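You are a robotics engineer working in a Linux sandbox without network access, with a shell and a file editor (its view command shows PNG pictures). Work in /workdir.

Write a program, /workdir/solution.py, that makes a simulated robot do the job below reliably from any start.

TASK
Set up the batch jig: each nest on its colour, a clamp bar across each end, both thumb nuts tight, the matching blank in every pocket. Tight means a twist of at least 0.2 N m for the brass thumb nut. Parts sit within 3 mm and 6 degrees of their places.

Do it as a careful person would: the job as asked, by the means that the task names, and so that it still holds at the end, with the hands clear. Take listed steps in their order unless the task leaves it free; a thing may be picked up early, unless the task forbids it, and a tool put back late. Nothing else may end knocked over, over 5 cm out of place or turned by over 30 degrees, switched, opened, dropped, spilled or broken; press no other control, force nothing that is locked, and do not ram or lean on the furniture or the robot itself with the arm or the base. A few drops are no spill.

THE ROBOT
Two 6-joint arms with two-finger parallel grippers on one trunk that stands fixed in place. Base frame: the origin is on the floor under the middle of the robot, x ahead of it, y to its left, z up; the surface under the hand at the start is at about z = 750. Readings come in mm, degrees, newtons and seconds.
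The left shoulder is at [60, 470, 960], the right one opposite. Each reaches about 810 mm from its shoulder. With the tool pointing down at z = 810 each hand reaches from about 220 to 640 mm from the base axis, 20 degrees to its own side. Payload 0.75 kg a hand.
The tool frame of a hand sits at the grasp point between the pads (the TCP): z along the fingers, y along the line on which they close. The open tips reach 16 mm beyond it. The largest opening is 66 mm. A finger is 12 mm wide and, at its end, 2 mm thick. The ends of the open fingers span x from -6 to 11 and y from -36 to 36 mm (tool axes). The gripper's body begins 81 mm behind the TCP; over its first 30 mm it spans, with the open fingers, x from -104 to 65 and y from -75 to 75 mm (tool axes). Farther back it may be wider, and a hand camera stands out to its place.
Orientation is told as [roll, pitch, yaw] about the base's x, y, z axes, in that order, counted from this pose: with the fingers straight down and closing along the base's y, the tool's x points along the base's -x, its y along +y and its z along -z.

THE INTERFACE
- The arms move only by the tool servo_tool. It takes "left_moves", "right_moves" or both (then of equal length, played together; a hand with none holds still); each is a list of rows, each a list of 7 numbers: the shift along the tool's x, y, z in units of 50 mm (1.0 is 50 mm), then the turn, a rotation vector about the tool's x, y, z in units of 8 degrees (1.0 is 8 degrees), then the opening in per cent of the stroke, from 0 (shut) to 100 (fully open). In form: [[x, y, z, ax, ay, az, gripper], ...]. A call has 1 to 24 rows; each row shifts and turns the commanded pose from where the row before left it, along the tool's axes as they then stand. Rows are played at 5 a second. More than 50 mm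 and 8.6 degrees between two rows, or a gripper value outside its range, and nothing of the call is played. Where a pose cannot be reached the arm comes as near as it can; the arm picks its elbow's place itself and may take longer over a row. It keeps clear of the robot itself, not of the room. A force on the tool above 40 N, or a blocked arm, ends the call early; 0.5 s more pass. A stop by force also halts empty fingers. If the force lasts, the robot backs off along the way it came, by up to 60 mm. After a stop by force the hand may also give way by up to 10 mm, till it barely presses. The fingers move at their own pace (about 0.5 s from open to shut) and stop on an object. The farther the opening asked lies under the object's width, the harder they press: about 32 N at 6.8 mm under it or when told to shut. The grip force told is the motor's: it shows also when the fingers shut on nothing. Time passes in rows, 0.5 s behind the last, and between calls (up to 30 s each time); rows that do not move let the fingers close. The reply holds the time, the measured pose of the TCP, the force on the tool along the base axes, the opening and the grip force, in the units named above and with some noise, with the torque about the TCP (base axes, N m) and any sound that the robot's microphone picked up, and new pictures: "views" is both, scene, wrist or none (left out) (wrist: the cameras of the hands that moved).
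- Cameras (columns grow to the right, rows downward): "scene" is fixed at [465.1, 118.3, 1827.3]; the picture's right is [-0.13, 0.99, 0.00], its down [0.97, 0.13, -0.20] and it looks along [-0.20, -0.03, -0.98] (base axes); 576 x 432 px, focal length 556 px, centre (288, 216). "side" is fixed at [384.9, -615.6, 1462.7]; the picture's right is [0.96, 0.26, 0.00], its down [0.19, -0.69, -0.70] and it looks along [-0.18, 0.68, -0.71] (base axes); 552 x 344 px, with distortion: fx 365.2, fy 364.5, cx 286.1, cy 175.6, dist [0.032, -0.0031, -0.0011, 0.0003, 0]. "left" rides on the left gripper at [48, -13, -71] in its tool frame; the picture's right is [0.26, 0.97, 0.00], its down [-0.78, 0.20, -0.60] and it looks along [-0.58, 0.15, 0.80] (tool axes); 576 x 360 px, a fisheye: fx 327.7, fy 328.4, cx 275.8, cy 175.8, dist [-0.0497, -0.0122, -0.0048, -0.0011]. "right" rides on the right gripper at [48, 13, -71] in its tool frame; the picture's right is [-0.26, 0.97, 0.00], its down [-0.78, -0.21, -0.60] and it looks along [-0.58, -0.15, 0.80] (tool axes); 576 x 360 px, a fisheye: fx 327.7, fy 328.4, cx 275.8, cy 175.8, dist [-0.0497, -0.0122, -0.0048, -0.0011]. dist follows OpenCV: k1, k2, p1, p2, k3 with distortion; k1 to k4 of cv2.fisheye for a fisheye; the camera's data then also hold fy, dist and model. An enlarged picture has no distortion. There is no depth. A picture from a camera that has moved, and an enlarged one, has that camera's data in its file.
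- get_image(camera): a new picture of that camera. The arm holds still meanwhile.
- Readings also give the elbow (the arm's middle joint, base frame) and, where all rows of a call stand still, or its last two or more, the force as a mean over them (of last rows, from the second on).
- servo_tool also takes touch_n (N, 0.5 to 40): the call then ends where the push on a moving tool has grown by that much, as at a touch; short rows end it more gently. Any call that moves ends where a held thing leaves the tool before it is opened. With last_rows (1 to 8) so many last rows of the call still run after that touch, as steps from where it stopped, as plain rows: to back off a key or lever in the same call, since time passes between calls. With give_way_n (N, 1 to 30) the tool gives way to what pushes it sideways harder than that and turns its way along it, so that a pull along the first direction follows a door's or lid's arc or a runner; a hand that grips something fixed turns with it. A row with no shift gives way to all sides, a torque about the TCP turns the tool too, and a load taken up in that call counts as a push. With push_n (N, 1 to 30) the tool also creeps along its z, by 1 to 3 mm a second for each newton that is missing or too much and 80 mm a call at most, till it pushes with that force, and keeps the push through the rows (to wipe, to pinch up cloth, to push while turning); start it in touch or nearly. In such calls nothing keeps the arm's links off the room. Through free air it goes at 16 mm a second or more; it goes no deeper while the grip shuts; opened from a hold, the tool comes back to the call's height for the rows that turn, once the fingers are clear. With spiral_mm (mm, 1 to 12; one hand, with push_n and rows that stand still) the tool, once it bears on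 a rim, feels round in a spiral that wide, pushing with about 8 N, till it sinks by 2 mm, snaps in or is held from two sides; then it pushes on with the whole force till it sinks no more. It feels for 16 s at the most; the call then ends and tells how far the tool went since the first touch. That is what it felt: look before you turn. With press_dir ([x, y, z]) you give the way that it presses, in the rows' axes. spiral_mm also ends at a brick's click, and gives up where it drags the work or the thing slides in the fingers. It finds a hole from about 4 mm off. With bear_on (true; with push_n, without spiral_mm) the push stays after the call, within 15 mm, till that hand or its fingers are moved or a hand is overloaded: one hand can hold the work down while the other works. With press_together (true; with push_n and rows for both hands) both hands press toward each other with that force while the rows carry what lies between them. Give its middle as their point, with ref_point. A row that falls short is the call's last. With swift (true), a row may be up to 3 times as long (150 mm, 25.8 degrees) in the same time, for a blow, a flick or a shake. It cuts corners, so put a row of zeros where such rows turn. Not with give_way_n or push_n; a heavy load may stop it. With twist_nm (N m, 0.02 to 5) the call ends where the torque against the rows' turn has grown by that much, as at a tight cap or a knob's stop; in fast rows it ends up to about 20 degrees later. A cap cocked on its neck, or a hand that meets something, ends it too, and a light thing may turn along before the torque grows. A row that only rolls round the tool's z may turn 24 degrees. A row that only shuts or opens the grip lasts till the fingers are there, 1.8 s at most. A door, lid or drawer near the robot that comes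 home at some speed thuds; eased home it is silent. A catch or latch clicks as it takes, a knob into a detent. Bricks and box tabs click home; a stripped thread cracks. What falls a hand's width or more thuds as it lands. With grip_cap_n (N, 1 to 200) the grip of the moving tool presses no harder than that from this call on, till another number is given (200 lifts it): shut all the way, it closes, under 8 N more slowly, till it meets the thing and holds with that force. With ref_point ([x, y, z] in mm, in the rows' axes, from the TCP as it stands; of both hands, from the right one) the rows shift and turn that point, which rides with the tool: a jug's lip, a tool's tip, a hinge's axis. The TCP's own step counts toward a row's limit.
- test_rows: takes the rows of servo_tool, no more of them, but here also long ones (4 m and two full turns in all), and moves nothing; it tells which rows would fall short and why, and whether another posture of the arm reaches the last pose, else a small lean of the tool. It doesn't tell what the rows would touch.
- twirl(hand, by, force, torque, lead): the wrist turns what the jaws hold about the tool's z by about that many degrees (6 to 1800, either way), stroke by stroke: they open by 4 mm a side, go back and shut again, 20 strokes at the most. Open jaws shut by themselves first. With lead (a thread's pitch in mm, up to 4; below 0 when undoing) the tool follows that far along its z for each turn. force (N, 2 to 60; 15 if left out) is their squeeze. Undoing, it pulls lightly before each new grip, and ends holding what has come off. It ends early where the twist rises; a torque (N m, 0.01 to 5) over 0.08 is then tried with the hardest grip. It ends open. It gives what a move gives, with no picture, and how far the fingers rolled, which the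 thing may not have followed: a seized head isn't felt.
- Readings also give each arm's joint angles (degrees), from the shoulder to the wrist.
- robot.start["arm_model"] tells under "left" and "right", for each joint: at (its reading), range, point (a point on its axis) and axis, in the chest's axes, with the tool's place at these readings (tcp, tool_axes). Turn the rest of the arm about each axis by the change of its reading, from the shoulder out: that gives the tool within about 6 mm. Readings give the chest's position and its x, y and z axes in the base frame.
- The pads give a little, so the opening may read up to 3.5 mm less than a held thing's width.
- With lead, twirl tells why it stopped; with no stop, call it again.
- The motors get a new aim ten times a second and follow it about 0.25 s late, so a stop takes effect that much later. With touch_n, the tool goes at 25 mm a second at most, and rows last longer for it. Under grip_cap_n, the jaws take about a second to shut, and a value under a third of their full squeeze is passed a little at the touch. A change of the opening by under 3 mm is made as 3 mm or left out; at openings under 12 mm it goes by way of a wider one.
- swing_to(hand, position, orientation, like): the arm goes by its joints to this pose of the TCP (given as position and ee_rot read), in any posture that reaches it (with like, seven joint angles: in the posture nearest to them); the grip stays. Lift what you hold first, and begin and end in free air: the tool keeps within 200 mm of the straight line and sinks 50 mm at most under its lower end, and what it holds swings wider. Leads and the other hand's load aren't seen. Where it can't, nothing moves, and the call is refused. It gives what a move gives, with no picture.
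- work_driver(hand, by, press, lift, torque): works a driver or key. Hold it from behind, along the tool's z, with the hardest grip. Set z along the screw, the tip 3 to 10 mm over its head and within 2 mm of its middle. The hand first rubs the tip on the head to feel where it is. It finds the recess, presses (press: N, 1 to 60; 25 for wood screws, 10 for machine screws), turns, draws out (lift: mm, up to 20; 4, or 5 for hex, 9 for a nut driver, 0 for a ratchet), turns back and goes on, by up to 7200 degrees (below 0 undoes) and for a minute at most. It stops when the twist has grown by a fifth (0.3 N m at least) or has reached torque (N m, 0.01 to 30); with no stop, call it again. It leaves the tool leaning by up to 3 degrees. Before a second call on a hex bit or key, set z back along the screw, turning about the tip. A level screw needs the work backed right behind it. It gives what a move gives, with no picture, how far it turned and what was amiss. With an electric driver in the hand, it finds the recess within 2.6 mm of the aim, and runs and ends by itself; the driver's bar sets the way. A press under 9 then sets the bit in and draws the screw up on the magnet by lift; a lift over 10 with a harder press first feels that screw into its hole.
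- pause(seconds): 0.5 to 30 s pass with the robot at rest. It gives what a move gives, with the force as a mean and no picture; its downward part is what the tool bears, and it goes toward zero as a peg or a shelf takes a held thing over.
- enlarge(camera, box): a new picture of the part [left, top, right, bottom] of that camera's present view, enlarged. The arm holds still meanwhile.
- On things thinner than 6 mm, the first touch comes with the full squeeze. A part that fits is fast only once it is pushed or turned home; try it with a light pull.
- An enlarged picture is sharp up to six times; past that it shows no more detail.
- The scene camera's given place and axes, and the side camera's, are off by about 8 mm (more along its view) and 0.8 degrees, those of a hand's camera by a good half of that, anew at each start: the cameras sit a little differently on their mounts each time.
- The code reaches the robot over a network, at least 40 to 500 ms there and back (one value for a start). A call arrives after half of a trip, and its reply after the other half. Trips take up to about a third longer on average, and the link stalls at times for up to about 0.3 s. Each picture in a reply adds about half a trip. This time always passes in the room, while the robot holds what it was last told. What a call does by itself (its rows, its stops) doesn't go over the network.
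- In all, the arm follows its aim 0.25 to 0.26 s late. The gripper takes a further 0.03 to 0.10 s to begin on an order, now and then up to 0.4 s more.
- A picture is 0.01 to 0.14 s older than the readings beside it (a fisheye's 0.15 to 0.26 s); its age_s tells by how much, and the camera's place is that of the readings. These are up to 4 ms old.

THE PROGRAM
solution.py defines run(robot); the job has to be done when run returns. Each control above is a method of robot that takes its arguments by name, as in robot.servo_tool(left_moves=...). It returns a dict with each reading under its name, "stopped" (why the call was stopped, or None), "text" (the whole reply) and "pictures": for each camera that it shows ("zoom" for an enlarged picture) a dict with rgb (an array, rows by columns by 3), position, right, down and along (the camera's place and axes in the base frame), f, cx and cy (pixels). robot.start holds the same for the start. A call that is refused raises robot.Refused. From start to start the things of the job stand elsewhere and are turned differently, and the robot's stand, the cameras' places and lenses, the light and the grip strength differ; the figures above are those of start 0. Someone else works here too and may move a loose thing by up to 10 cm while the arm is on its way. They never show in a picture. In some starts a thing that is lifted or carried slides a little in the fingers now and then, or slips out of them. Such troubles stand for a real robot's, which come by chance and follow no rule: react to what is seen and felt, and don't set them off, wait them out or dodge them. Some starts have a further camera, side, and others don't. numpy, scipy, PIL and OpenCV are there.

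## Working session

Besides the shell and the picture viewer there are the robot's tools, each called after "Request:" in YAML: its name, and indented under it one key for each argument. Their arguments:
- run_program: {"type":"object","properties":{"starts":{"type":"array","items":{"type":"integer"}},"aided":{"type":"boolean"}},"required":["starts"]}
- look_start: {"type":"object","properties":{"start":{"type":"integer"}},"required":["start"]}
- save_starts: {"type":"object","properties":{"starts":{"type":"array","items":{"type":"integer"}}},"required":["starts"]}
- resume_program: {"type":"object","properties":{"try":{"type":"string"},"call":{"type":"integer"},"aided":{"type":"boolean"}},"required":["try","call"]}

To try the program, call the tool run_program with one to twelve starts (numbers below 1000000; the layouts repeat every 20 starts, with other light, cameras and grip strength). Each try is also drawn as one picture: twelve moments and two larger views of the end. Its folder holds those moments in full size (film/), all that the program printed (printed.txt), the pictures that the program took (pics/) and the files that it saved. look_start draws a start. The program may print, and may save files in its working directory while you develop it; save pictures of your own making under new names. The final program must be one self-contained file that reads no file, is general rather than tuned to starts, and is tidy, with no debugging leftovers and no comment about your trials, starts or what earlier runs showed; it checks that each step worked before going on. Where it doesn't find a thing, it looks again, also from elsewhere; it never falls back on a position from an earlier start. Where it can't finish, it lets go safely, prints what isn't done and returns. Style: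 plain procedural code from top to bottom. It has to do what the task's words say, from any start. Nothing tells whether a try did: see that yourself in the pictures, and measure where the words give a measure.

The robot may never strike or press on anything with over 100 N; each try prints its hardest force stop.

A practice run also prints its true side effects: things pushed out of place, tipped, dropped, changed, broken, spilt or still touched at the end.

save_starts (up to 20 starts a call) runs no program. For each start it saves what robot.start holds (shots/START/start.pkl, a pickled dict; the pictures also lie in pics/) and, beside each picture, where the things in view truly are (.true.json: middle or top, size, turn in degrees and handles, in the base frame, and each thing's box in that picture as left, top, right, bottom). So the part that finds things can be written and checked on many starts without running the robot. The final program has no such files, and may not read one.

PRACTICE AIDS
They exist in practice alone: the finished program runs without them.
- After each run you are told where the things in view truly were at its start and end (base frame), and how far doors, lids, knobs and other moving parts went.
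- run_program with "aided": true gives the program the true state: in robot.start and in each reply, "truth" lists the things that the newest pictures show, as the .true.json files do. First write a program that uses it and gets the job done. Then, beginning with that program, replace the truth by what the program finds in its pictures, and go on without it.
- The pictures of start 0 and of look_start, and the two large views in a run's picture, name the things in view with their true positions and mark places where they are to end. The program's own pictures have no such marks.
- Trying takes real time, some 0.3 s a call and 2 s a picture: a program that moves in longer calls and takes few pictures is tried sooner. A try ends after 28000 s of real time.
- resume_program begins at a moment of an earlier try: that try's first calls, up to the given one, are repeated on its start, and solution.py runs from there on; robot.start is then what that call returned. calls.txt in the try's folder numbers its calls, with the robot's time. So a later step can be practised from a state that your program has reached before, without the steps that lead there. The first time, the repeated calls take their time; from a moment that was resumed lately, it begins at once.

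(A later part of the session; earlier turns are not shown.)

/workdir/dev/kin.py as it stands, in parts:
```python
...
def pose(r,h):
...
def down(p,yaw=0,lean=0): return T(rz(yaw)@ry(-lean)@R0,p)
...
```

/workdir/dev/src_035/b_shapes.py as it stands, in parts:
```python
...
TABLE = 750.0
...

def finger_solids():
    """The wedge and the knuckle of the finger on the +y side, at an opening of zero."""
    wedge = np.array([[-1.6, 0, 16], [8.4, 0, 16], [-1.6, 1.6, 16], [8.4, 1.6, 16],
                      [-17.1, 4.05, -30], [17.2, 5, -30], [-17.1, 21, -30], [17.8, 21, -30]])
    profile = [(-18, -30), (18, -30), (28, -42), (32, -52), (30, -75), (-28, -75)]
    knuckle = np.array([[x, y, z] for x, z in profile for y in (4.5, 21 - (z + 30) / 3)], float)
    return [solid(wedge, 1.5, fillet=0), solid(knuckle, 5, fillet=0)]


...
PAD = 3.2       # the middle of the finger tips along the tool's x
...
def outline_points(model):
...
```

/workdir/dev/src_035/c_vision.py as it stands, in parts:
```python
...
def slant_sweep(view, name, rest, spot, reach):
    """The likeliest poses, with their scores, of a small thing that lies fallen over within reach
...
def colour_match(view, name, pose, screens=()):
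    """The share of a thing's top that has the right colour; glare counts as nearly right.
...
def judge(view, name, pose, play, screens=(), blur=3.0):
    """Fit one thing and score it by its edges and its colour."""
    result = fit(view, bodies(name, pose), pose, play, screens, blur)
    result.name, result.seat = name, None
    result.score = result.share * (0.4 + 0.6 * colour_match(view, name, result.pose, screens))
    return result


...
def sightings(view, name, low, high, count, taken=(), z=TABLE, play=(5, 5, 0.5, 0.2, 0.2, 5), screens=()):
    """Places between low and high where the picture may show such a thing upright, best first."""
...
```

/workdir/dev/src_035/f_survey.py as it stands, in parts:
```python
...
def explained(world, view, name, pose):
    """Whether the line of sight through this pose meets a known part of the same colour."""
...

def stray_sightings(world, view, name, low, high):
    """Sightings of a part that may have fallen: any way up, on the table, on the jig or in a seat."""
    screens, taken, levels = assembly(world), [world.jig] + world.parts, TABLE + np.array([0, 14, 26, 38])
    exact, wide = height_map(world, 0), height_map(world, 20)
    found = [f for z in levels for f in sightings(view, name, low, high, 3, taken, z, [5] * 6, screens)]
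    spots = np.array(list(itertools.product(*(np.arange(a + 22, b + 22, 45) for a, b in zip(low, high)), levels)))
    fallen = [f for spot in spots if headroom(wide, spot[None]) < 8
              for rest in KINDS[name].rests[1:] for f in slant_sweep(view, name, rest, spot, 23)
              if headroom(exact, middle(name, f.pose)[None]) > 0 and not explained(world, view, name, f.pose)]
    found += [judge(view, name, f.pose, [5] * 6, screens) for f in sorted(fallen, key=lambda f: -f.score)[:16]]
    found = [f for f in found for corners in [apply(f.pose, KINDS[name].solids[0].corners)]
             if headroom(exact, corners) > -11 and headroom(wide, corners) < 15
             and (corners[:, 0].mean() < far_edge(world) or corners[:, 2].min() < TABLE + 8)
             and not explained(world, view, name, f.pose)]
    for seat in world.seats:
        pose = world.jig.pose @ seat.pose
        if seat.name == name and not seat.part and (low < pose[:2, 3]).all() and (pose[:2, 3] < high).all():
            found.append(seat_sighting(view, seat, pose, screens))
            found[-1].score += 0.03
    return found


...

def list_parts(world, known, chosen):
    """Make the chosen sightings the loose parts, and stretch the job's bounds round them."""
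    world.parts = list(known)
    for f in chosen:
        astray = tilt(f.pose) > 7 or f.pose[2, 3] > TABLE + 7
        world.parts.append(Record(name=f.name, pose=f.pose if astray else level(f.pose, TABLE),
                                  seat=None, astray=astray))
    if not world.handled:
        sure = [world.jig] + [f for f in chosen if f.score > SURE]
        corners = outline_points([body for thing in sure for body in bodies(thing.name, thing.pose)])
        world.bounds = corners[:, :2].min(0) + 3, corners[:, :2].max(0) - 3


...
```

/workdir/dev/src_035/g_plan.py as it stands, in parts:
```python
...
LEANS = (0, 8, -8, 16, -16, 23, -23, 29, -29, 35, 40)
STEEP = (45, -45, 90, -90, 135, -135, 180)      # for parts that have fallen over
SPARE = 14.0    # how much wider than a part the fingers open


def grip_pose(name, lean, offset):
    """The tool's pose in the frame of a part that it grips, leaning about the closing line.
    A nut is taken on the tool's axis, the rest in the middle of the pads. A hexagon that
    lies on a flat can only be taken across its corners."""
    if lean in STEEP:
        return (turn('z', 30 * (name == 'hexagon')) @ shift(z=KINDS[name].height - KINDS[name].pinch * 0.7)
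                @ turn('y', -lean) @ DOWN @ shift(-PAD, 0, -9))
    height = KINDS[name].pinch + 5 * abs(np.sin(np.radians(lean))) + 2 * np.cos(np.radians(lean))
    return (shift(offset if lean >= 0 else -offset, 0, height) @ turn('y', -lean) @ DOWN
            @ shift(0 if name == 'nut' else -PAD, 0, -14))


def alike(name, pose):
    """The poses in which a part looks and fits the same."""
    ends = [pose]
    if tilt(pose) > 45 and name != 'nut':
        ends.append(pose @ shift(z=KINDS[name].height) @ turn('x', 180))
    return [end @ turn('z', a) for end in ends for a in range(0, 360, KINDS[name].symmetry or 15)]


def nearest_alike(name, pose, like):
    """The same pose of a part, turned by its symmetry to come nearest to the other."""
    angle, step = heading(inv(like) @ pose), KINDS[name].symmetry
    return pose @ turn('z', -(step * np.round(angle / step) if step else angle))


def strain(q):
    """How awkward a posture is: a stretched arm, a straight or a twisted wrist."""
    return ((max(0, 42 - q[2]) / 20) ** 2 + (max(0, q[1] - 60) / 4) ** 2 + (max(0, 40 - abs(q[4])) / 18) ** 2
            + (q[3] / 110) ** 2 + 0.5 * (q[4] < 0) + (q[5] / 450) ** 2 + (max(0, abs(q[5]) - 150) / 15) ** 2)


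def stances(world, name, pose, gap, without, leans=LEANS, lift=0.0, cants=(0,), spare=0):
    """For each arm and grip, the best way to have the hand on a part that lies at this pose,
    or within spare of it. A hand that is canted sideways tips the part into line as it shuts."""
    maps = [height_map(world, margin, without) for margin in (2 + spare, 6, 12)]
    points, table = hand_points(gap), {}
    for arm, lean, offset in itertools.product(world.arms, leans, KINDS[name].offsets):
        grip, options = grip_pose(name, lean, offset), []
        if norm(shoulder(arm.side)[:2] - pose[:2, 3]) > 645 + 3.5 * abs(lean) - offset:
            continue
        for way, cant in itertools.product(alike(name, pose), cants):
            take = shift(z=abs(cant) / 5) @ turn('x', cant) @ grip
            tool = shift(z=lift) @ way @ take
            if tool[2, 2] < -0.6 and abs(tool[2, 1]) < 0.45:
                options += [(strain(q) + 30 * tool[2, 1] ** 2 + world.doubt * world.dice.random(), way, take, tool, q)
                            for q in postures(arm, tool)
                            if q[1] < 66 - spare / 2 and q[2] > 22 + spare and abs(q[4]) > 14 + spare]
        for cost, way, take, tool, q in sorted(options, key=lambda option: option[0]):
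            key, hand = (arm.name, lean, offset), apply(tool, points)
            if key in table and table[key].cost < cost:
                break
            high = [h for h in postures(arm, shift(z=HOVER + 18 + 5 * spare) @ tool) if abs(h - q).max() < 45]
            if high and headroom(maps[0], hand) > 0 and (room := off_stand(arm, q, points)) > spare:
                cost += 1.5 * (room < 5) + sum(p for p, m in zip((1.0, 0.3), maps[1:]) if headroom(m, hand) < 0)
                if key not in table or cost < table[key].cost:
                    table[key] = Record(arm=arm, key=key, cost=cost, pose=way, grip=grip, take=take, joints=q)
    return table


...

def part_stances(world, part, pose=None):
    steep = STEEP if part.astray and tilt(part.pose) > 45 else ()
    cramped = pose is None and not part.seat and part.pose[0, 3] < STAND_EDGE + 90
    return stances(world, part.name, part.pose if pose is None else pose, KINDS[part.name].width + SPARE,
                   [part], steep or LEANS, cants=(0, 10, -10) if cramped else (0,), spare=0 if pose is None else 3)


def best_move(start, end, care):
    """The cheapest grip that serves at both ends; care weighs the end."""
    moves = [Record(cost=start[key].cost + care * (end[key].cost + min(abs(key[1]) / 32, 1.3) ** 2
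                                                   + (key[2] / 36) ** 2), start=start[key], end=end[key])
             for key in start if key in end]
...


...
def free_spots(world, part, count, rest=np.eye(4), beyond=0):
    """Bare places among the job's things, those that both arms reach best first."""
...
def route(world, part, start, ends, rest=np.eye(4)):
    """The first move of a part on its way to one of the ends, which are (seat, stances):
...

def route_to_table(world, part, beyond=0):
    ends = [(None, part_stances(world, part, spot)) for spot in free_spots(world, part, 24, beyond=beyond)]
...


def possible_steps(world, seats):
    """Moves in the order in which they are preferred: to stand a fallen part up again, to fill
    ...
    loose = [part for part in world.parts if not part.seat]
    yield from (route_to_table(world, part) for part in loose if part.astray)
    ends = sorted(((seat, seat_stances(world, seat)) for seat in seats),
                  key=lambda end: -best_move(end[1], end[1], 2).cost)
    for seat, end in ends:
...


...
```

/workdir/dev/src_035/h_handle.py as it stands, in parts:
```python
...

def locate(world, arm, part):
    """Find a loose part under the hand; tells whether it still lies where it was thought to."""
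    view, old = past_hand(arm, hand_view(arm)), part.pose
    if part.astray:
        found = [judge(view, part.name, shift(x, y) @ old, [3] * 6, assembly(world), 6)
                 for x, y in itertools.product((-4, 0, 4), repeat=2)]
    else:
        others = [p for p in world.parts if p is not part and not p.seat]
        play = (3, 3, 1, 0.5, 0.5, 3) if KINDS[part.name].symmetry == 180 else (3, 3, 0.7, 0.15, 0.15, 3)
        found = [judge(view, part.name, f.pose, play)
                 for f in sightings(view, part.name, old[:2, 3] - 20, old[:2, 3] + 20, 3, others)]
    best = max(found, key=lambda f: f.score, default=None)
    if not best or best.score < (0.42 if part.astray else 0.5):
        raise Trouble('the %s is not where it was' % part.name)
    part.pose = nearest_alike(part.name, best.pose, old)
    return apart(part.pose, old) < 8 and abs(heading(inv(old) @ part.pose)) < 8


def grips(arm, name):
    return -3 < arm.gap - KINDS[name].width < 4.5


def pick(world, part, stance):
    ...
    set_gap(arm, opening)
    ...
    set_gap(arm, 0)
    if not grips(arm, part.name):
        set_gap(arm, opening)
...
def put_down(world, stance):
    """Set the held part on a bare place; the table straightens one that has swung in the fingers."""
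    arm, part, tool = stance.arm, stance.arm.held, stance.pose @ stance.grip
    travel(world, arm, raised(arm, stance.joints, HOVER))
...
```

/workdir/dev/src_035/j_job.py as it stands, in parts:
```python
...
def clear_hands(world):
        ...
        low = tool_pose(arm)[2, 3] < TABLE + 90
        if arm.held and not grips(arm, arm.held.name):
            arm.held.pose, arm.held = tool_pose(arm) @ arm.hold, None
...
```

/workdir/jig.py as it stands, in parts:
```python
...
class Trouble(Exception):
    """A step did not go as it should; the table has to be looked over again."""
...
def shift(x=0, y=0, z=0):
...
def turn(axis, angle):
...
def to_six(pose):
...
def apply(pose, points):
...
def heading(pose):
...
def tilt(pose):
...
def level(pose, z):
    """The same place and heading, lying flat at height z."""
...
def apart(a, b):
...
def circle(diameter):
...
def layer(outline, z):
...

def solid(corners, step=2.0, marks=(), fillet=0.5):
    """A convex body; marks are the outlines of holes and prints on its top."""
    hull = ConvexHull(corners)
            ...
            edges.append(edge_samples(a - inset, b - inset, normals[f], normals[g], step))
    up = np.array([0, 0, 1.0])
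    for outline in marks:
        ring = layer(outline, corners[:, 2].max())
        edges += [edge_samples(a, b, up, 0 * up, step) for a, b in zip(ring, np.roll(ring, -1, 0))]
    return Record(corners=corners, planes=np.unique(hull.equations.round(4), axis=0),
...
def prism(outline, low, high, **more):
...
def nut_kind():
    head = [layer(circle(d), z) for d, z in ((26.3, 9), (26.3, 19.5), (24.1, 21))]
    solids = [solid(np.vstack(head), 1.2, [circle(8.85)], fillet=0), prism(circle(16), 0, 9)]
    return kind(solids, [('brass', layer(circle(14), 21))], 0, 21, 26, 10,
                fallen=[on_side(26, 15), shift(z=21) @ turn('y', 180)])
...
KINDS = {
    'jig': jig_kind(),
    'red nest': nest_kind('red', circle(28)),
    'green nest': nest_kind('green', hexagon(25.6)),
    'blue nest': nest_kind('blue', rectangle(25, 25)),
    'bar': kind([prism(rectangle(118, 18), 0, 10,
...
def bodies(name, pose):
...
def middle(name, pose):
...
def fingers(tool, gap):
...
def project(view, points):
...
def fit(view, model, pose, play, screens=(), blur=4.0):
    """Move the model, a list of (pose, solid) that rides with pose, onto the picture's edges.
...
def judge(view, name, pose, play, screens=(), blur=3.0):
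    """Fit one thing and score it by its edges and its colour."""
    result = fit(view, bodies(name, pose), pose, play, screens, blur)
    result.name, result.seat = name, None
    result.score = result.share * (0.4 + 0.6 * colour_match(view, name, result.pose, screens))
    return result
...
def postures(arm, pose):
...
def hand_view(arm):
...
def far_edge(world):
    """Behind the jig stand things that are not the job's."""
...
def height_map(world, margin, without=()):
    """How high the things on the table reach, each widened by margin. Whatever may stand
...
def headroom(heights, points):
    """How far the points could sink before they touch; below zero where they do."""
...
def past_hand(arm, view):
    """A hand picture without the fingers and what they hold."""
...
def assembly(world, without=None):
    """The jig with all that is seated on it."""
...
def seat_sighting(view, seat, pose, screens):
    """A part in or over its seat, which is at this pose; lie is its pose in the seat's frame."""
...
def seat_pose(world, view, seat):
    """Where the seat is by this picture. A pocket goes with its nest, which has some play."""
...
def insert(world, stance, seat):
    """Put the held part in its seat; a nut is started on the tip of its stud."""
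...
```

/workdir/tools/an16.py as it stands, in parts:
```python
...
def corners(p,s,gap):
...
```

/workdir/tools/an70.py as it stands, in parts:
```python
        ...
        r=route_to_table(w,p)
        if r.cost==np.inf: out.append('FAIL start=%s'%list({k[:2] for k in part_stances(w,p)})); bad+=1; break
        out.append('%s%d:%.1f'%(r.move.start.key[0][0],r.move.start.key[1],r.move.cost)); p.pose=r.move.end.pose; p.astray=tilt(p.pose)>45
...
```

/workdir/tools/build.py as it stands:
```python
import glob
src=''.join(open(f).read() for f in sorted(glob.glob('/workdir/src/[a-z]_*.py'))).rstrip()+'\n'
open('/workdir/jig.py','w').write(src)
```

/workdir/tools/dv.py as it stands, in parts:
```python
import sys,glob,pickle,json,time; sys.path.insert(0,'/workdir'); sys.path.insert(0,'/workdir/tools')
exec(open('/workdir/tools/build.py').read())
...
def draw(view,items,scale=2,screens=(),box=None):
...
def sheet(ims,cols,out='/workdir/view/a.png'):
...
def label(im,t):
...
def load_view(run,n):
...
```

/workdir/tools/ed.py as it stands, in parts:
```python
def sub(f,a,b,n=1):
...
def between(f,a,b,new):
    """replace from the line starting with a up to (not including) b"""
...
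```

```bash
cd /workdir; cat > /tmp/e.py <<'EOF'
import sys; sys.path.insert(0,'/workdir/tools')
from ed import *
# nut model
sub('b_shapes.py','''def solid(corners, step=2.0, marks=(), fillet=0.5):
    """A convex body; marks are the outlines of holes and prints on its top."""''','''def solid(corners, step=2.0, marks=(), fillet=0.5, face=1):
    """A convex body; marks are the outlines of holes and prints on its top, or on face -1, its foot."""''')
sub('b_shapes.py','''    up = np.array([0, 0, 1.0])
    for outline in marks:
        ring = layer(outline, corners[:, 2].max())
''','''    up = np.array([0.0, 0, face])
    for outline in marks:
        ring = layer(outline, face * (corners @ up).max())
''')
sub('b_shapes.py','''    head = [layer(circle(d), z) for d, z in ((26.3, 9), (26.3, 19.5), (24.1, 21))]
    solids = [solid(np.vstack(head), 1.2, [circle(8.85)], fillet=0), prism(circle(16), 0, 9)]
''','''    head = [layer(circle(d), z) for d, z in ((24.1, 9), (26.3, 10.5), (26.3, 19.5), (24.1, 21))]
    solids = [solid(np.vstack(head), 1.2, [circle(8.85)], fillet=0),
              prism(circle(16), 0, 9, step=1.2, marks=[circle(8.85)], face=-1)]
''')
sub('c_vision.py','''    """Fit one thing and score it by its edges and its colour."""
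    result = fit(view, bodies(name, pose), pose, play, screens, blur)
    result.name, result.seat = name, None
''','''    """Fit one thing, with play in the table's axes, and score it by its edges and its colour."""
    anchor = shift(*pose[:3, 3])
    result = fit(view, bodies(name, pose), anchor, play, screens, blur)
    result.name, result.pose, result.seat = name, result.pose @ inv(anchor) @ pose, None
''')
EOF
python /tmp/e.py; cp jig.py dev/jig_035.py; cat > tools/an71.py <<'EOF'
from dv import *
run='035_start16'; ims=[]
for n,c in [(180,(403,-299)),(206,(403,-299)),(210,(403,-299)),(240,(403,-299)),(307,(403,-299)),(348,(403,-299)),(360,(403,-299)),(386,(332,-7))]:
    v,w,arm,truth=load_view(run,n); v=past_hand(arm,v); out=[]; its=[]
    for r,col in zip(KINDS['nut'].rests[::2],((255,0,0),(0,255,255))):
        f=max((judge(v,'nut',shift(c[0]+x,c[1]+y,750)@r,(3,3,.7,.3,.3,5),(),5) for x in(-4,0,4) for y in (-4,0,4)),key=lambda f:f.score)
        out.append('%.2f/%.2f %s'%(f.score,f.share,middle('nut',f.pose).round(1))); its.append((bodies('nut',f.pose),col))
    print(n,out)
    u=project(v,np.array([[*c,763.]]))[0]; r=50
    ims.append(label(draw(v,its[1:],3,box=[max(u[0]-r,0),max(u[1]-r,0),u[0]+r,u[1]+r]),str(n)))
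sheet(ims,4)
EOF
cd tools; python an71.py
```

```text
180 ['0.40/0.41 [ 401.7 -297.6  759.1]', '0.67/0.68 [ 403.  -299.   761.2]']
206 ['0.57/0.59 [ 403.5 -299.4  760. ]', '0.60/0.61 [ 403.7 -299.5  760.1]']
210 ['0.65/0.66 [ 402.8 -300.2  758.6]', '0.76/0.77 [ 403.7 -300.9  760.3]']
240 ['0.54/0.55 [ 403.7 -299.6  759.6]', '0.62/0.63 [ 403.8 -299.6  759.6]']
307 ['0.57/0.58 [ 403.8 -299.7  759.9]', '0.63/0.64 [ 403.9 -299.7  760. ]']
348 ['0.51/0.56 [ 403.9 -302.3  759.9]', '0.57/0.58 [ 402.5 -300.1  761. ]']
360 ['0.47/0.48 [ 403.4 -298.9  759.2]', '0.60/0.61 [ 403.3 -299.7  760.6]']
386 ['0.52/0.55 [332.1  -9.8 759.3]', '0.70/0.72 [329.7 -12.8 759.4]']
```

View /workdir/view/a.png

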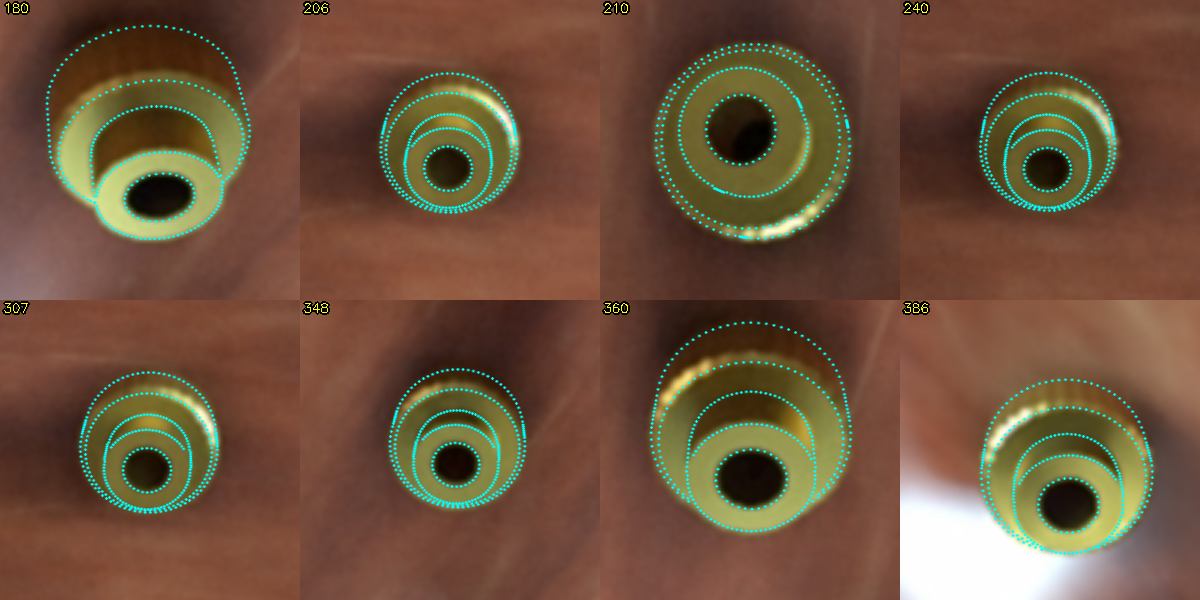

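```bash
cd /workdir/tools; cat > an72.py <<'EOF'
from dv import *
import re,importlib.util
sp=importlib.util.spec_from_file_location('old','/workdir/dev/jig_035.py'); O=importlib.util.module_from_spec(sp); sp.loader.exec_module(O)
L=[];H=[];Sg=[]
for f in sorted(glob.glob('/workdir/runs/03[45]_*/log.txt')):
    run=f.split('/')[-2]; name=None
    for l in open(f):
        m=re.search(r" pick (\S+(?: nest)?) \[",l)
        if m: name=m[1]
        m=re.match(r"\s*(\d+).*locate -> True \[(.*?)\] h(\S+) t(\S+)",l)
        if m and name=='nut' and float(m[4])<3:
            v,w,arm,truth=load_view(run,int(m[1])); v=past_hand(arm,v); p=shift(*[float(x) for x in m[2].split()[:2]],750); play=(3,3,.7,.15,.15,3)
            a=O.judge(v,'nut',p,play); b=judge(v,'nut',p,play); c=judge(v,'nut',p@KINDS['nut'].rests[2],play)
            L.append([a.score,b.score,c.score,*(b.pose-a.pose)[:3,3]])
        m=re.match(r"\s*(\d+).*measure_hold -> ",l)
        if m and name=='nut' and 'HIDDEN' not in l:
            v,w,arm,truth=load_view(run,int(m[1])); tool=v.pose@inv(arm.mount); play=(1, 0.4, 1.5, 0.5, 0.5, 0.5); p=tool@arm.taken
            a=O.fit(v,O.bodies('nut',p),p,play,fingers(tool,arm.gap)); b=fit(v,bodies('nut',p),p,play,fingers(tool,arm.gap))
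            H.append([a.share,b.share,*(inv(p)@a.pose)[:3,3],*(inv(p)@b.pose)[:3,3]])
        m=re.match(r"\s*(\d+).*seat_sighting -> nut.* IN ",l)
        if m:
            try: v,w,arm,truth=load_view(run,int(m[1]))
            except FileNotFoundError: continue
            v=past_hand(arm,v); tool=v.pose@inv(arm.mount)
            seat=min((s for s in w.seats if s.name=='nut'),key=lambda s:apart(w.jig.pose@s.pose,tool)); pose=seat_pose(w,v,seat); scr=assembly(w,seat.part)
            a=O.seat_sighting(v,seat,pose,scr); b=seat_sighting(v,seat,pose,scr); Sg.append([a.score,b.score,*a.lie[:3,3],*b.lie[:3,3],tilt(a.lie),tilt(b.lie)])
for n,A in (('locate old new updown d',L),('hold',H),('seat',Sg)):
    A=np.array(A); print(n,len(A)); print(' mean',A.mean(0)); print(' std ',A.std(0)); print(' min ',A.min(0)); print(' max ',A.max(0))
A=np.array(L); print(np.sort(A[:,1]-A[:,2]))
A=np.array(Sg); print(np.sort(A[:,4]).round(1)); print(np.sort(A[:,7]).round(1))
EOF
python an72.py
```

```text
locate old new updown d 50
 mean [ 0.72  0.69  0.28 -0.03  0.04  0.  ]
 std  [0.06 0.06 0.04 0.09 0.13 0.1 ]
 min  [ 0.57  0.57  0.2  -0.19 -0.28 -0.29]
 max  [0.84 0.83 0.43 0.28 0.33 0.37]
hold 104
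 mean [ 0.76  0.7  -0.09  0.02  0.26 -0.5  -0.01  0.43]
 std  [0.09 0.09 0.49 0.22 0.82 0.46 0.26 0.87]
 min  [ 0.29  0.27 -2.99 -0.39 -2.86 -2.45 -0.34 -2.86]
 max  [0.86 0.86 1.96 1.39 3.25 0.92 1.91 4.1 ]
seat 93
 mean [ 0.71  0.68 -0.17 -0.04  5.56 -0.33 -0.27  5.81  0.67  1.23]
 std  [0.25 0.24 0.63 0.49 3.19 0.53 0.62 3.24 0.53 0.67]
 min  [ 0.    0.   -2.23 -1.55 -1.42 -2.19 -1.6  -2.07  0.    0.  ]
 max  [ 0.87  0.85  2.5   1.42  9.46  0.6   1.58 11.06  3.46  3.64]
[0.26 0.28 0.3  0.32 0.32 0.34 0.34 0.35 0.35 0.35 0.35 0.36 0.36 0.38 0.38 0.39 0.39 0.39 0.39 0.39 0.4  0.4  0.4  0.41 0.41 0.41 0.41 0.42 0.42 0.42 0.42 0.43 0.43 0.43 0.43 0.45 0.45 0.45 0.46
 0.47 0.47 0.48 0.48 0.49 0.49 0.51 0.52 0.52 0.53 0.55]
[-1.4 -0.6 -0.6 -0.4 -0.1 -0.   0.   0.   0.3  0.4  0.7  0.8  1.   1.1  1.2  1.3  1.4  1.4  1.5  1.8  1.8  2.   2.4  2.4  2.4  2.9  3.1  3.5  3.6  3.9  4.2  5.3  5.5  5.8  6.   6.1  6.1  6.5  6.6
  6.6  6.7  6.7  6.8  6.8  6.8  6.9  6.9  7.   7.   7.1  7.2  7.2  7.3  7.3  7.3  7.4  7.4  7.5  7.6  7.6  7.7  7.8  7.8  7.8  7.9  7.9  7.9  8.   8.   8.2  8.2  8.2  8.3  8.3  8.3  8.3  8.3  8.3
  8.4  8.4  8.5  8.7  8.7  8.7  8.8  8.8  8.9  8.9  9.   9.1  9.2  9.3  9.5]
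[-2.1 -1.3 -1.  -0.4 -0.   0.   0.1  0.5  0.8  0.9  1.1  1.1  1.2  1.5  1.7  1.7  1.8  2.   2.   2.   2.2  2.6  3.   3.   3.3  3.5  3.5  3.6  3.6  3.9  4.5  5.6  5.8  6.   6.   6.4  6.5  6.5  6.6
  6.6  6.6  6.7  6.7  6.9  6.9  6.9  6.9  7.   7.2  7.3  7.3  7.4  7.4  7.4  7.4  7.4  7.5  7.5  7.6  7.7  7.7  7.9  7.9  8.1  8.2  8.2  8.2  8.3  8.3  8.3  8.4  8.4  8.5  8.5  8.6  8.6  8.6  8.7
  8.8  8.9  8.9  9.   9.1  9.2  9.4  9.4  9.4  9.4  9.5  9.6  9.6  9.6 11.1]
```

```bash
cd /workdir/tools; cat > an73.py <<'EOF'
from dv import *
import re
H=[];U=[];L=[]
for f in sorted(glob.glob('/workdir/runs/03[45]_*/log.txt'))[::2]:
    run=f.split('/')[-2]; name=None
    for l in open(f):
        m=re.search(r" pick (\S+(?: nest)?) \[",l)
        if m: name=m[1]
        m=re.match(r"\s*(\d+).*locate -> True \[(.*?)\] h(\S+) t(\S+)",l)
        if m and name=='nut' and float(m[4])<3:
            v,w,arm,truth=load_view(run,int(m[1])); L.append((past_hand(arm,v),shift(*[float(x) for x in m[2].split()[:2]],750)))
        m=re.match(r"\s*(\d+).*measure_hold -> ",l)
        if m and name=='nut' and 'HIDDEN' not in l:
            v,w,arm,truth=load_view(run,int(m[1])); tool=v.pose@inv(arm.mount); H.append((v,tool@arm.taken,fingers(tool,arm.gap)))
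for n,c in [(180,(403,-299)),(206,(403.7,-299.5)),(210,(403.7,-300.9)),(240,(403.8,-299.6)),(348,(402.5,-300.1)),(360,(403.3,-299.7)),(386,(329.7,-12.8))]:
    v,w,arm,truth=load_view('035_start16',n); U.append((past_hand(arm,v),shift(*c,750)@KINDS['nut'].rests[2]))
for prof in [[(26.3,9)],[(26.3,8.5)],[(24.1,9),(26.3,10.5)],[(24.1,8),(26.3,9.5)],[(24.1,7.5),(26.3,9)],[(24.1,8),(26.3,9)],[(25,8.3),(26.3,9)],[(24.1,7),(26.3,8.3)]]:
    head=[layer(circle(d),z) for d,z in prof+[(26.3,19.5),(24.1,21)]]
    KINDS['nut'].solids=[solid(np.vstack(head),1.2,[circle(8.85)],fillet=0),prism(circle(16),0,prof[0][1],marks=[circle(8.85)],face=-1)]
    h=[fit(v,bodies('nut',p),p,(1,.4,1.5,.5,.5,.5),s) for v,p,s in H]
    print(prof,'hold %.3f'%np.mean([f.share for f in h]),np.median([(inv(p)@f.pose)[:3,3] for f,(v,p,s) in zip(h,H)],0),'up %.3f'%np.mean([judge(v,'nut',p,(3,3,.7,.15,.15,3)).score for v,p in L]),'down',np.array([judge(v,'nut',p,(3,3,.7,.15,.15,3)).score for v,p in U]))
EOF
python an73.py
```

```text
[(26.3, 9)] hold 0.760 [-0.07  0.04  0.27] up 0.712 down [0.61 0.64 0.78 0.62 0.61 0.59 0.68]
[(26.3, 8.5)] hold 0.747 [0.16 0.1  0.15] up 0.713 down [0.58 0.63 0.77 0.62 0.61 0.56 0.66]
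[(24.1, 9), (26.3, 10.5)] hold 0.704 [-0.49 -0.    0.39] up 0.687 down [0.61 0.6  0.74 0.59 0.56 0.56 0.68]
[(24.1, 8), (26.3, 9.5)] hold 0.758 [-0.22  0.01  0.32] up 0.708 down [0.65 0.6  0.73 0.59 0.58 0.59 0.69]
[(24.1, 7.5), (26.3, 9)] hold 0.756 [-0.05  0.03  0.27] up 0.712 down [0.6  0.6  0.72 0.58 0.59 0.58 0.68]
[(24.1, 8), (26.3, 9)] hold 0.760 [-0.07  0.04  0.27] up 0.712 down [0.65 0.61 0.73 0.6  0.6  0.59 0.68]
[(25, 8.3), (26.3, 9)] hold 0.759 [-0.07  0.04  0.27] up 0.712 down [0.63 0.6  0.72 0.58 0.62 0.58 0.66]
[(24.1, 7), (26.3, 8.3)] hold 0.732 [0.29 0.11 0.13] up 0.713 down [0.53 0.61 0.7  0.58 0.61 0.56 0.66]
```

```bash
cd /workdir; cat > /tmp/e.py <<'EOF'
import sys; sys.path.insert(0,'/workdir/tools')
from ed import *
sub('b_shapes.py','((24.1, 9), (26.3, 10.5), (26.3, 19.5), (24.1, 21))','((26.3, 9), (26.3, 19.5), (24.1, 21))')
sub('b_shapes.py',"prism(circle(16), 0, 9, step=1.2, marks=[circle(8.85)], face=-1)]","prism(circle(16), 0, 9, marks=[circle(8.85)], face=-1)]")
sub('b_shapes.py','''def finger_solids():''','''def alike(name, pose):
    """The poses in which a part looks and fits the same."""
    ends = [pose]
    if tilt(pose) > 45 and name != 'nut':
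        ends.append(pose @ shift(z=KINDS[name].height) @ turn('x', 180))
    return [end @ turn('z', a) for end in ends for a in range(0, 360, KINDS[name].symmetry or 15)]


def nearest_alike(name, pose, like):
    """The same pose of a part, turned by its symmetry to come nearest to the other."""
    angle, step = heading(inv(like) @ pose), KINDS[name].symmetry
    return pose @ turn('z', -(step * np.round(angle / step) if step else angle))


def settled(name, pose):
    """The nearest pose in which a part rests on the table."""
    way, rest = min(itertools.product(alike(name, pose), KINDS[name].rests), key=lambda p: tilt(p[0] @ inv(p[1])))
    flat = level(way @ inv(rest), TABLE) @ rest
    return shift(*(middle(name, pose) - middle(name, flat))[:2]) @ flat


def finger_solids():''')
between('g_plan.py','def alike(','def strain(','')
sub('c_vision.py','''    """Fit one thing, with play in the table's axes, and score it by its edges and its colour."""
''','''    """Fit one thing, with play in the table's axes, and score it by its edges and its colour.
    A nut that stands on its head gets a bonus, as the edges of its foot hardly show."""
''')
sub('c_vision.py','''colour_match(view, name, result.pose, screens))
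''','''colour_match(view, name, result.pose, screens))
    result.score *= 1.15 if name == 'nut' and tilt(pose) > 135 else 1
''')
between('f_survey.py','def stray_sightings(','    for seat in world.seats:\n        pose = world.jig.pose @ seat.pose\n        if seat.name == name and not seat.part','''def come_to_rest(view, seen, props, screens):
    """Put a sighting flat on the table, unless it shows better propped up by the things of this height map."""
    points = outline_points(bodies(seen.name, seen.pose))
    flat = judge(view, seen.name, settled(seen.name, seen.pose), (3, 3, 0.7, 0.2, 0.2, 5), screens, 5)
    propped = headroom(props, layer(points[:, :2], TABLE + 1)) < 0 and points[:, 2].min() > TABLE - 4
    return seen if propped and seen.score > flat.score + 0.05 else flat


def stray_sightings(world, view, name, low, high):
    """Sightings of a part that may have fallen: any way up, on the table, on the jig or in a seat."""
    screens, taken, levels = assembly(world), [world.jig] + world.parts, TABLE + np.array([0, 14, 26, 38])
    exact, wide = height_map(world, 0), height_map(world, 20)
    found = [f for z in levels for f in sightings(view, name, low, high, 3, taken, z, [5] * 6, screens)]
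    spots = np.array(list(itertools.product(*(np.arange(a + 22, b + 22, 45) for a, b in zip(low, high)), levels)))
    fallen = [f for spot in spots if headroom(wide, spot[None]) < 8
              for rest in KINDS[name].rests[1:] for f in slant_sweep(view, name, rest, spot, 23)
              if headroom(exact, middle(name, f.pose)[None]) > 0 and not explained(world, view, name, f.pose)]
    found += [judge(view, name, f.pose, [5] * 6, screens) for f in sorted(fallen, key=lambda f: -f.score)[:16]]
    found = [come_to_rest(view, f, exact, screens) for f in found if f.score > 0.3]
    found = [f for f in found for corners in [apply(f.pose, KINDS[name].solids[0].corners)]
             if headroom(exact, corners) > -11 and headroom(wide, corners) < 15
             and (corners[:, 0].mean() < far_edge(world) or corners[:, 2].min() < TABLE + 8)
             and not explained(world, view, name, f.pose)]
''')
between('h_handle.py','def locate(','def grips(','''def locate(world, arm, part):
    """Find a loose part under the hand; tells whether it still lies where it was thought to."""
    view, old, screens = past_hand(arm, hand_view(arm)), part.pose, assembly(world)
    if part.astray:
        found = [judge(view, part.name, shift(x, y) @ old, [3] * 6, screens, 6)
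                 for x, y in itertools.product((-5, 0, 5), repeat=2)]
        found = [come_to_rest(view, f, height_map(world, 0, [part]), screens) for f in found]
    else:
        others = [p for p in world.parts if p is not part and not p.seat]
        play = (3, 3, 1, 0.5, 0.5, 3) if KINDS[part.name].symmetry == 180 else (3, 3, 0.7, 0.15, 0.15, 3)
        found = [judge(view, part.name, f.pose @ rest, play) for rest in KINDS[part.name].rests[::2]
                 for f in sightings(view, part.name, old[:2, 3] - 20, old[:2, 3] + 20, 3, others)]
    best = max(found, key=lambda f: f.score, default=None)
    if not best or best.score < (0.42 if part.astray else 0.5):
        raise Trouble('the %s is not where it was' % part.name)
    part.pose, part.astray = nearest_alike(part.name, best.pose, old), is_astray(best.pose)
    moved = to_six(inv(old) @ part.pose)
    return norm(moved[:3]) < 8 and norm(moved[3:]) < 10


''')
sub('f_survey.py','''def list_parts(''','''def is_astray(pose):
    return tilt(pose) > 7 or pose[2, 3] > TABLE + 7


def list_parts(''')
sub('f_survey.py',"astray = tilt(f.pose) > 7 or f.pose[2, 3] > TABLE + 7","astray = is_astray(f.pose)")
# planner
sub('g_plan.py','''SPARE = 14.0    # how much wider than a part the fingers open
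''','''SPARE = 14.0    # how much wider than a part the fingers open
# A hand that is canted sideways tips the part into line as it shuts; a part that is turned
# over with the hand eased off its lean tips the rest of the way as it is set down.
CANTS = [shift(z=2) @ turn('x', angle) for angle in (10, -10)]
EASES = [shift(z=12) @ turn('y', angle) @ shift(z=-12) for angle in (10, -10)]
''')
sub('g_plan.py','''        return (turn('z', 30 * (name == 'hexagon')) @ shift(z=KINDS[name].height - KINDS[name].pinch * 0.7)
                @ turn('y', -lean) @ DOWN @ shift(-PAD, 0, -9))
''','''        return (turn('z', 30 * (name == 'hexagon')) @ shift(z=12.5 + 2 * np.cos(np.radians(lean)))
                @ turn('y', -lean) @ DOWN @ shift(-PAD, 0, -10.5))
''')
sub('g_plan.py','lift=0.0, cants=(0,), spare=0):','lift=0.0, skews=(), spare=0):')
sub('g_plan.py','''    or within spare of it. A hand that is canted sideways tips the part into line as it shuts."""''','''    or within spare of it; skews: how the hand may be off the grip, if it has to."""''')
sub('g_plan.py','''        for way, cant in itertools.product(alike(name, pose), cants):
            take = shift(z=abs(cant) / 5) @ turn('x', cant) @ grip
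            tool = shift(z=lift) @ way @ take
            if tool[2, 2] < -0.6 and abs(tool[2, 1]) < 0.45:
                options += [(strain(q) + 30 * tool[2, 1] ** 2 + world.doubt * world.dice.random(), way, take, tool, q)
                            for q in postures(arm, tool)
''','''        for way, take in itertools.product(alike(name, pose), [grip] + [skew @ grip for skew in skews]):
            tool = shift(z=lift) @ way @ take
            if tool[2, 2] < -0.6 and abs(tool[2, 1]) < 0.45:
                cost = 20 * tool[2, 1] ** 2 + 0.3 * (take is not grip)
                options += [(cost + strain(q) + world.doubt * world.dice.random(), way, take, tool, q)
                            for q in postures(arm, tool)
''')
between('g_plan.py','def part_stances(','def best_move(','''def part_stances(world, part, pose=None):
    leans, skews = LEANS, CANTS if pose is None and part.pose[0, 3] < STAND_EDGE + 90 else ()
    if part.astray and tilt(part.pose) > 45:
        leans, skews = STEEP, [*skews, *EASES]
    return stances(world, part.name, part.pose if pose is None else pose, KINDS[part.name].width + SPARE,
                   [part], leans, skews=skews, spare=0 if pose is None else 3)


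''')
sub('h_handle.py','stance.arm.held, stance.pose @ stance.grip','stance.arm.held, stance.pose @ stance.take')
EOF
python /tmp/e.py; cd tools; export OMP_NUM_THREADS=1; python -c "import dv"; (timeout 570 python an70.py 0 4 > /tmp/o0.txt 2>&1 &  timeout 570 python an70.py 1 4 > /tmp/o1.txt 2>&1; wait); cat /tmp/o0.txt /tmp/o1.txt | cut -c1-170
```

```text
8 s101 nut t90 [ 347. -205.] FAIL start=[] 3s
40 s105 nut t180 [447.  25.] FAIL start=[('left', 180)] 3s
52 s107 nut t90 [ 367. -264.] r90:1.1 l-45:3.7 4s
72 s109 nut t180 [436.  11.] FAIL start=[('left', 180), ('right', 180)] 3s
92 s112 nut t90 [ 351. -185.] r90:0.9 r-45:3.9 4s
bad 3 of 38 moves 55
21 s103 nut t90 [ 280. -249.] r-135:1.0 r-45:4.5 4s
93 s112 nut t180 [352. -76.] FAIL start=[('left', 180), ('right', 180)] 3s
113 s115 nut t90 [ 372. -204.] r-90:2.3 l-45:4.0 3s
133 s118 nut t90 [350. 156.] FAIL start=[] 3s
bad 2 of 37 moves 49
```

```bash
cd /workdir; cat > /tmp/e.py <<'EOF'
import sys; sys.path.insert(0,'/workdir/tools')
from ed import *
sub('g_plan.py','''STEEP = (45, -45, 90, -90, 135, -135, 180)      # for parts that have fallen over
''','''STEEP = (45, -45, 90, -90, 135, -135, 180, 270)     # for parts that have fallen over; 270: by their ends
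''')
sub('g_plan.py','''    if lean in STEEP:
        return (turn('z', 30 * (name == 'hexagon')) @ shift(z=12.5 + 2 * np.cos(np.radians(lean)))
                @ turn('y', -lean) @ DOWN @ shift(-PAD, 0, -10.5))
''','''    if lean in STEEP:
        height, roll = (KINDS[name].height / 2, 90) if lean == 270 else (12.5 + 2 * np.cos(np.radians(lean)), 0)
        return (turn('z', 30 * (name == 'hexagon')) @ shift(z=height) @ turn('y', -lean) @ DOWN
                @ turn('z', roll) @ shift(-PAD, 0, -10.5))
''')
sub('g_plan.py',"STEEP = (45, -45, 90, -90, 135, -135, 180, 270)     # for parts that have fallen over; 270: by their ends","STEEP = (45, -45, 90, -90, 135, -135, 180, 270, -270)       # for fallen parts; 270: by their ends")
sub('g_plan.py',"if lean == 270 else","if abs(lean) > 180 else")
between('g_plan.py','def route_to_table(','def possible_steps(','''def route_to_table(world, part, beyond=0, goal=0):
    """The first move toward lying on a bare place; goal counts the ways to lie, from upright on."""
    rests = KINDS[part.name].rests[goal:goal + 1 + part.astray]
    ends = [(None, part_stances(world, part, spot)) for spot in free_spots(world, part, 24, rests[0], beyond)]
    return route(world, part, part_stances(world, part), ends or [(None, {})], rests[-1])


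''')
sub('g_plan.py','''    yield from (route_to_table(world, part) for part in loose if part.astray)
''','''    yield from (route_to_table(world, part) for part in loose if part.astray)
    yield from (route_to_table(world, part, goal=1) for part in loose if part.name == 'nut' and tilt(part.pose) > 135)
''')
sub('h_handle.py','''def grips(arm, name):
    return -3 < arm.gap - KINDS[name].width < 4.5
''','''def grips(arm, name, astray=False):
    return (-8 if astray else -3) < arm.gap - KINDS[name].width < 4.5
''')
sub('h_handle.py','if not grips(arm, part.name):','if not grips(arm, part.name, part.astray):')
sub('j_job.py','not grips(arm, arm.held.name):','not grips(arm, arm.held.name, arm.held.astray):')
sub('/workdir/tools/an70.py','''        if r.cost==np.inf: out''','''        if r.cost==np.inf and tilt(p.pose)>135: r=route_to_table(w,p,goal=1)
        if r.cost==np.inf: out''')
EOF
python /tmp/e.py; cd tools; export OMP_NUM_THREADS=1; python -c "import dv"; (timeout 575 python an70.py 0 2 > /tmp/o0.txt 2>&1 &  timeout 575 python an70.py 1 2 > /tmp/o1.txt 2>&1; wait); cat /tmp/o0.txt /tmp/o1.txt | cut -c1-170
```

```text
2 s100 nut t90 [ 367. -100.] r270:0.9 l-45:4.1 5s
8 s101 nut t90 [ 347. -205.] r-270:1.2 l-45:3.8 5s
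10 s101 hexagon t90 [492.  -4.] FAIL start=[] 3s
26 s104 nut t90 [ 426. -192.] r270:1.2 r-45:4.0 5s
40 s105 nut t180 [447.  25.] l180:1.5 l135:1.1 r-45:4.2 11s
52 s107 nut t90 [ 367. -264.] r90:1.1 l-45:3.7 4s
54 s107 nut t90 [ 333. -120.] r270:0.9 l-45:3.7 4s
58 s107 hexagon t90 [333.  11.] l270:1.2 l-45:3.7 3s
72 s109 nut t180 [436.  11.] l180:2.5 l135:1.2 r-45:4.5 11s
90 s112 nut t90 [263. -47.] l-270:1.2 r-45:3.9 5s
92 s112 nut t90 [ 351. -185.] r90:0.9 r-45:3.9 5s
bad 1 of 75 moves 115
19 s103 nut t90 [278. -64.] r270:1.2 r45:4.3 5s
21 s103 nut t90 [ 280. -249.] r270:1.0 r45:4.3 5s
23 s103 nut t90 [324. -24.] FAIL start=[] 4s
35 s105 nut t90 [ 503. -120.] r90:0.9 l-45:3.8 4s
67 s109 nut t90 [493.  10.] r270:3.2 l-45:4.3 4s
71 s109 nut t90 [422. -28.] r-270:0.9 l-45:4.3 4s
75 s110 nut t90 [376. -56.] r-270:0.9 l-45:3.9 4s
79 s110 nut t90 [297.  22.] r90:1.2 l-45:3.9 4s
93 s112 nut t180 [352. -76.] r180:2.2 r-135:2.1 r45:4.3 12s
95 s112 hexagon t90 [387. -57.] r270:1.9 r-45:3.8 3s
99 s113 nut t90 [344. -66.] r-90:1.3 r-45:3.7 4s
111 s115 nut t90 [405. 201.] FAIL start=[] 3s
113 s115 nut t90 [ 372. -204.] r-90:2.3 l-45:4.0 4s
133 s118 nut t90 [350. 156.] l270:3.8 l-45:3.7 4s
139 s118 hexagon t90 [361.   3.] r270:0.8 r-45:4.0 3s
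bad 2 of 74 moves 109
```

```bash
cd /workdir/tools; cat > an74.py <<'EOF'
from dv import *
C=pickle.load(open('/workdir/view/fallen.pkl','rb')); ims=[]
for k in map(int,sys.argv[1:]):
    s,w,i=C[k]; p=w.parts[i]; c=middle(p.name,p.pose); im=np.zeros((400,400,3),np.uint8)
    for t in [w.jig]+w.parts:
        for pose,b in bodies(t.name,t.pose):
            u=((apply(pose,b.corners)-c)[:,:2]*2.5+200).round().astype(np.int32)
            cv2.polylines(im,[cv2.convexHull(u)],True,(255,255,0) if t is p else (0,255,0) if t is w.jig or t.seat else (200,200,200))
    ims.append(label(im,str(k)))
sheet(ims,3)
EOF
python an74.py 10 23 111
```

```text
(no output)
```

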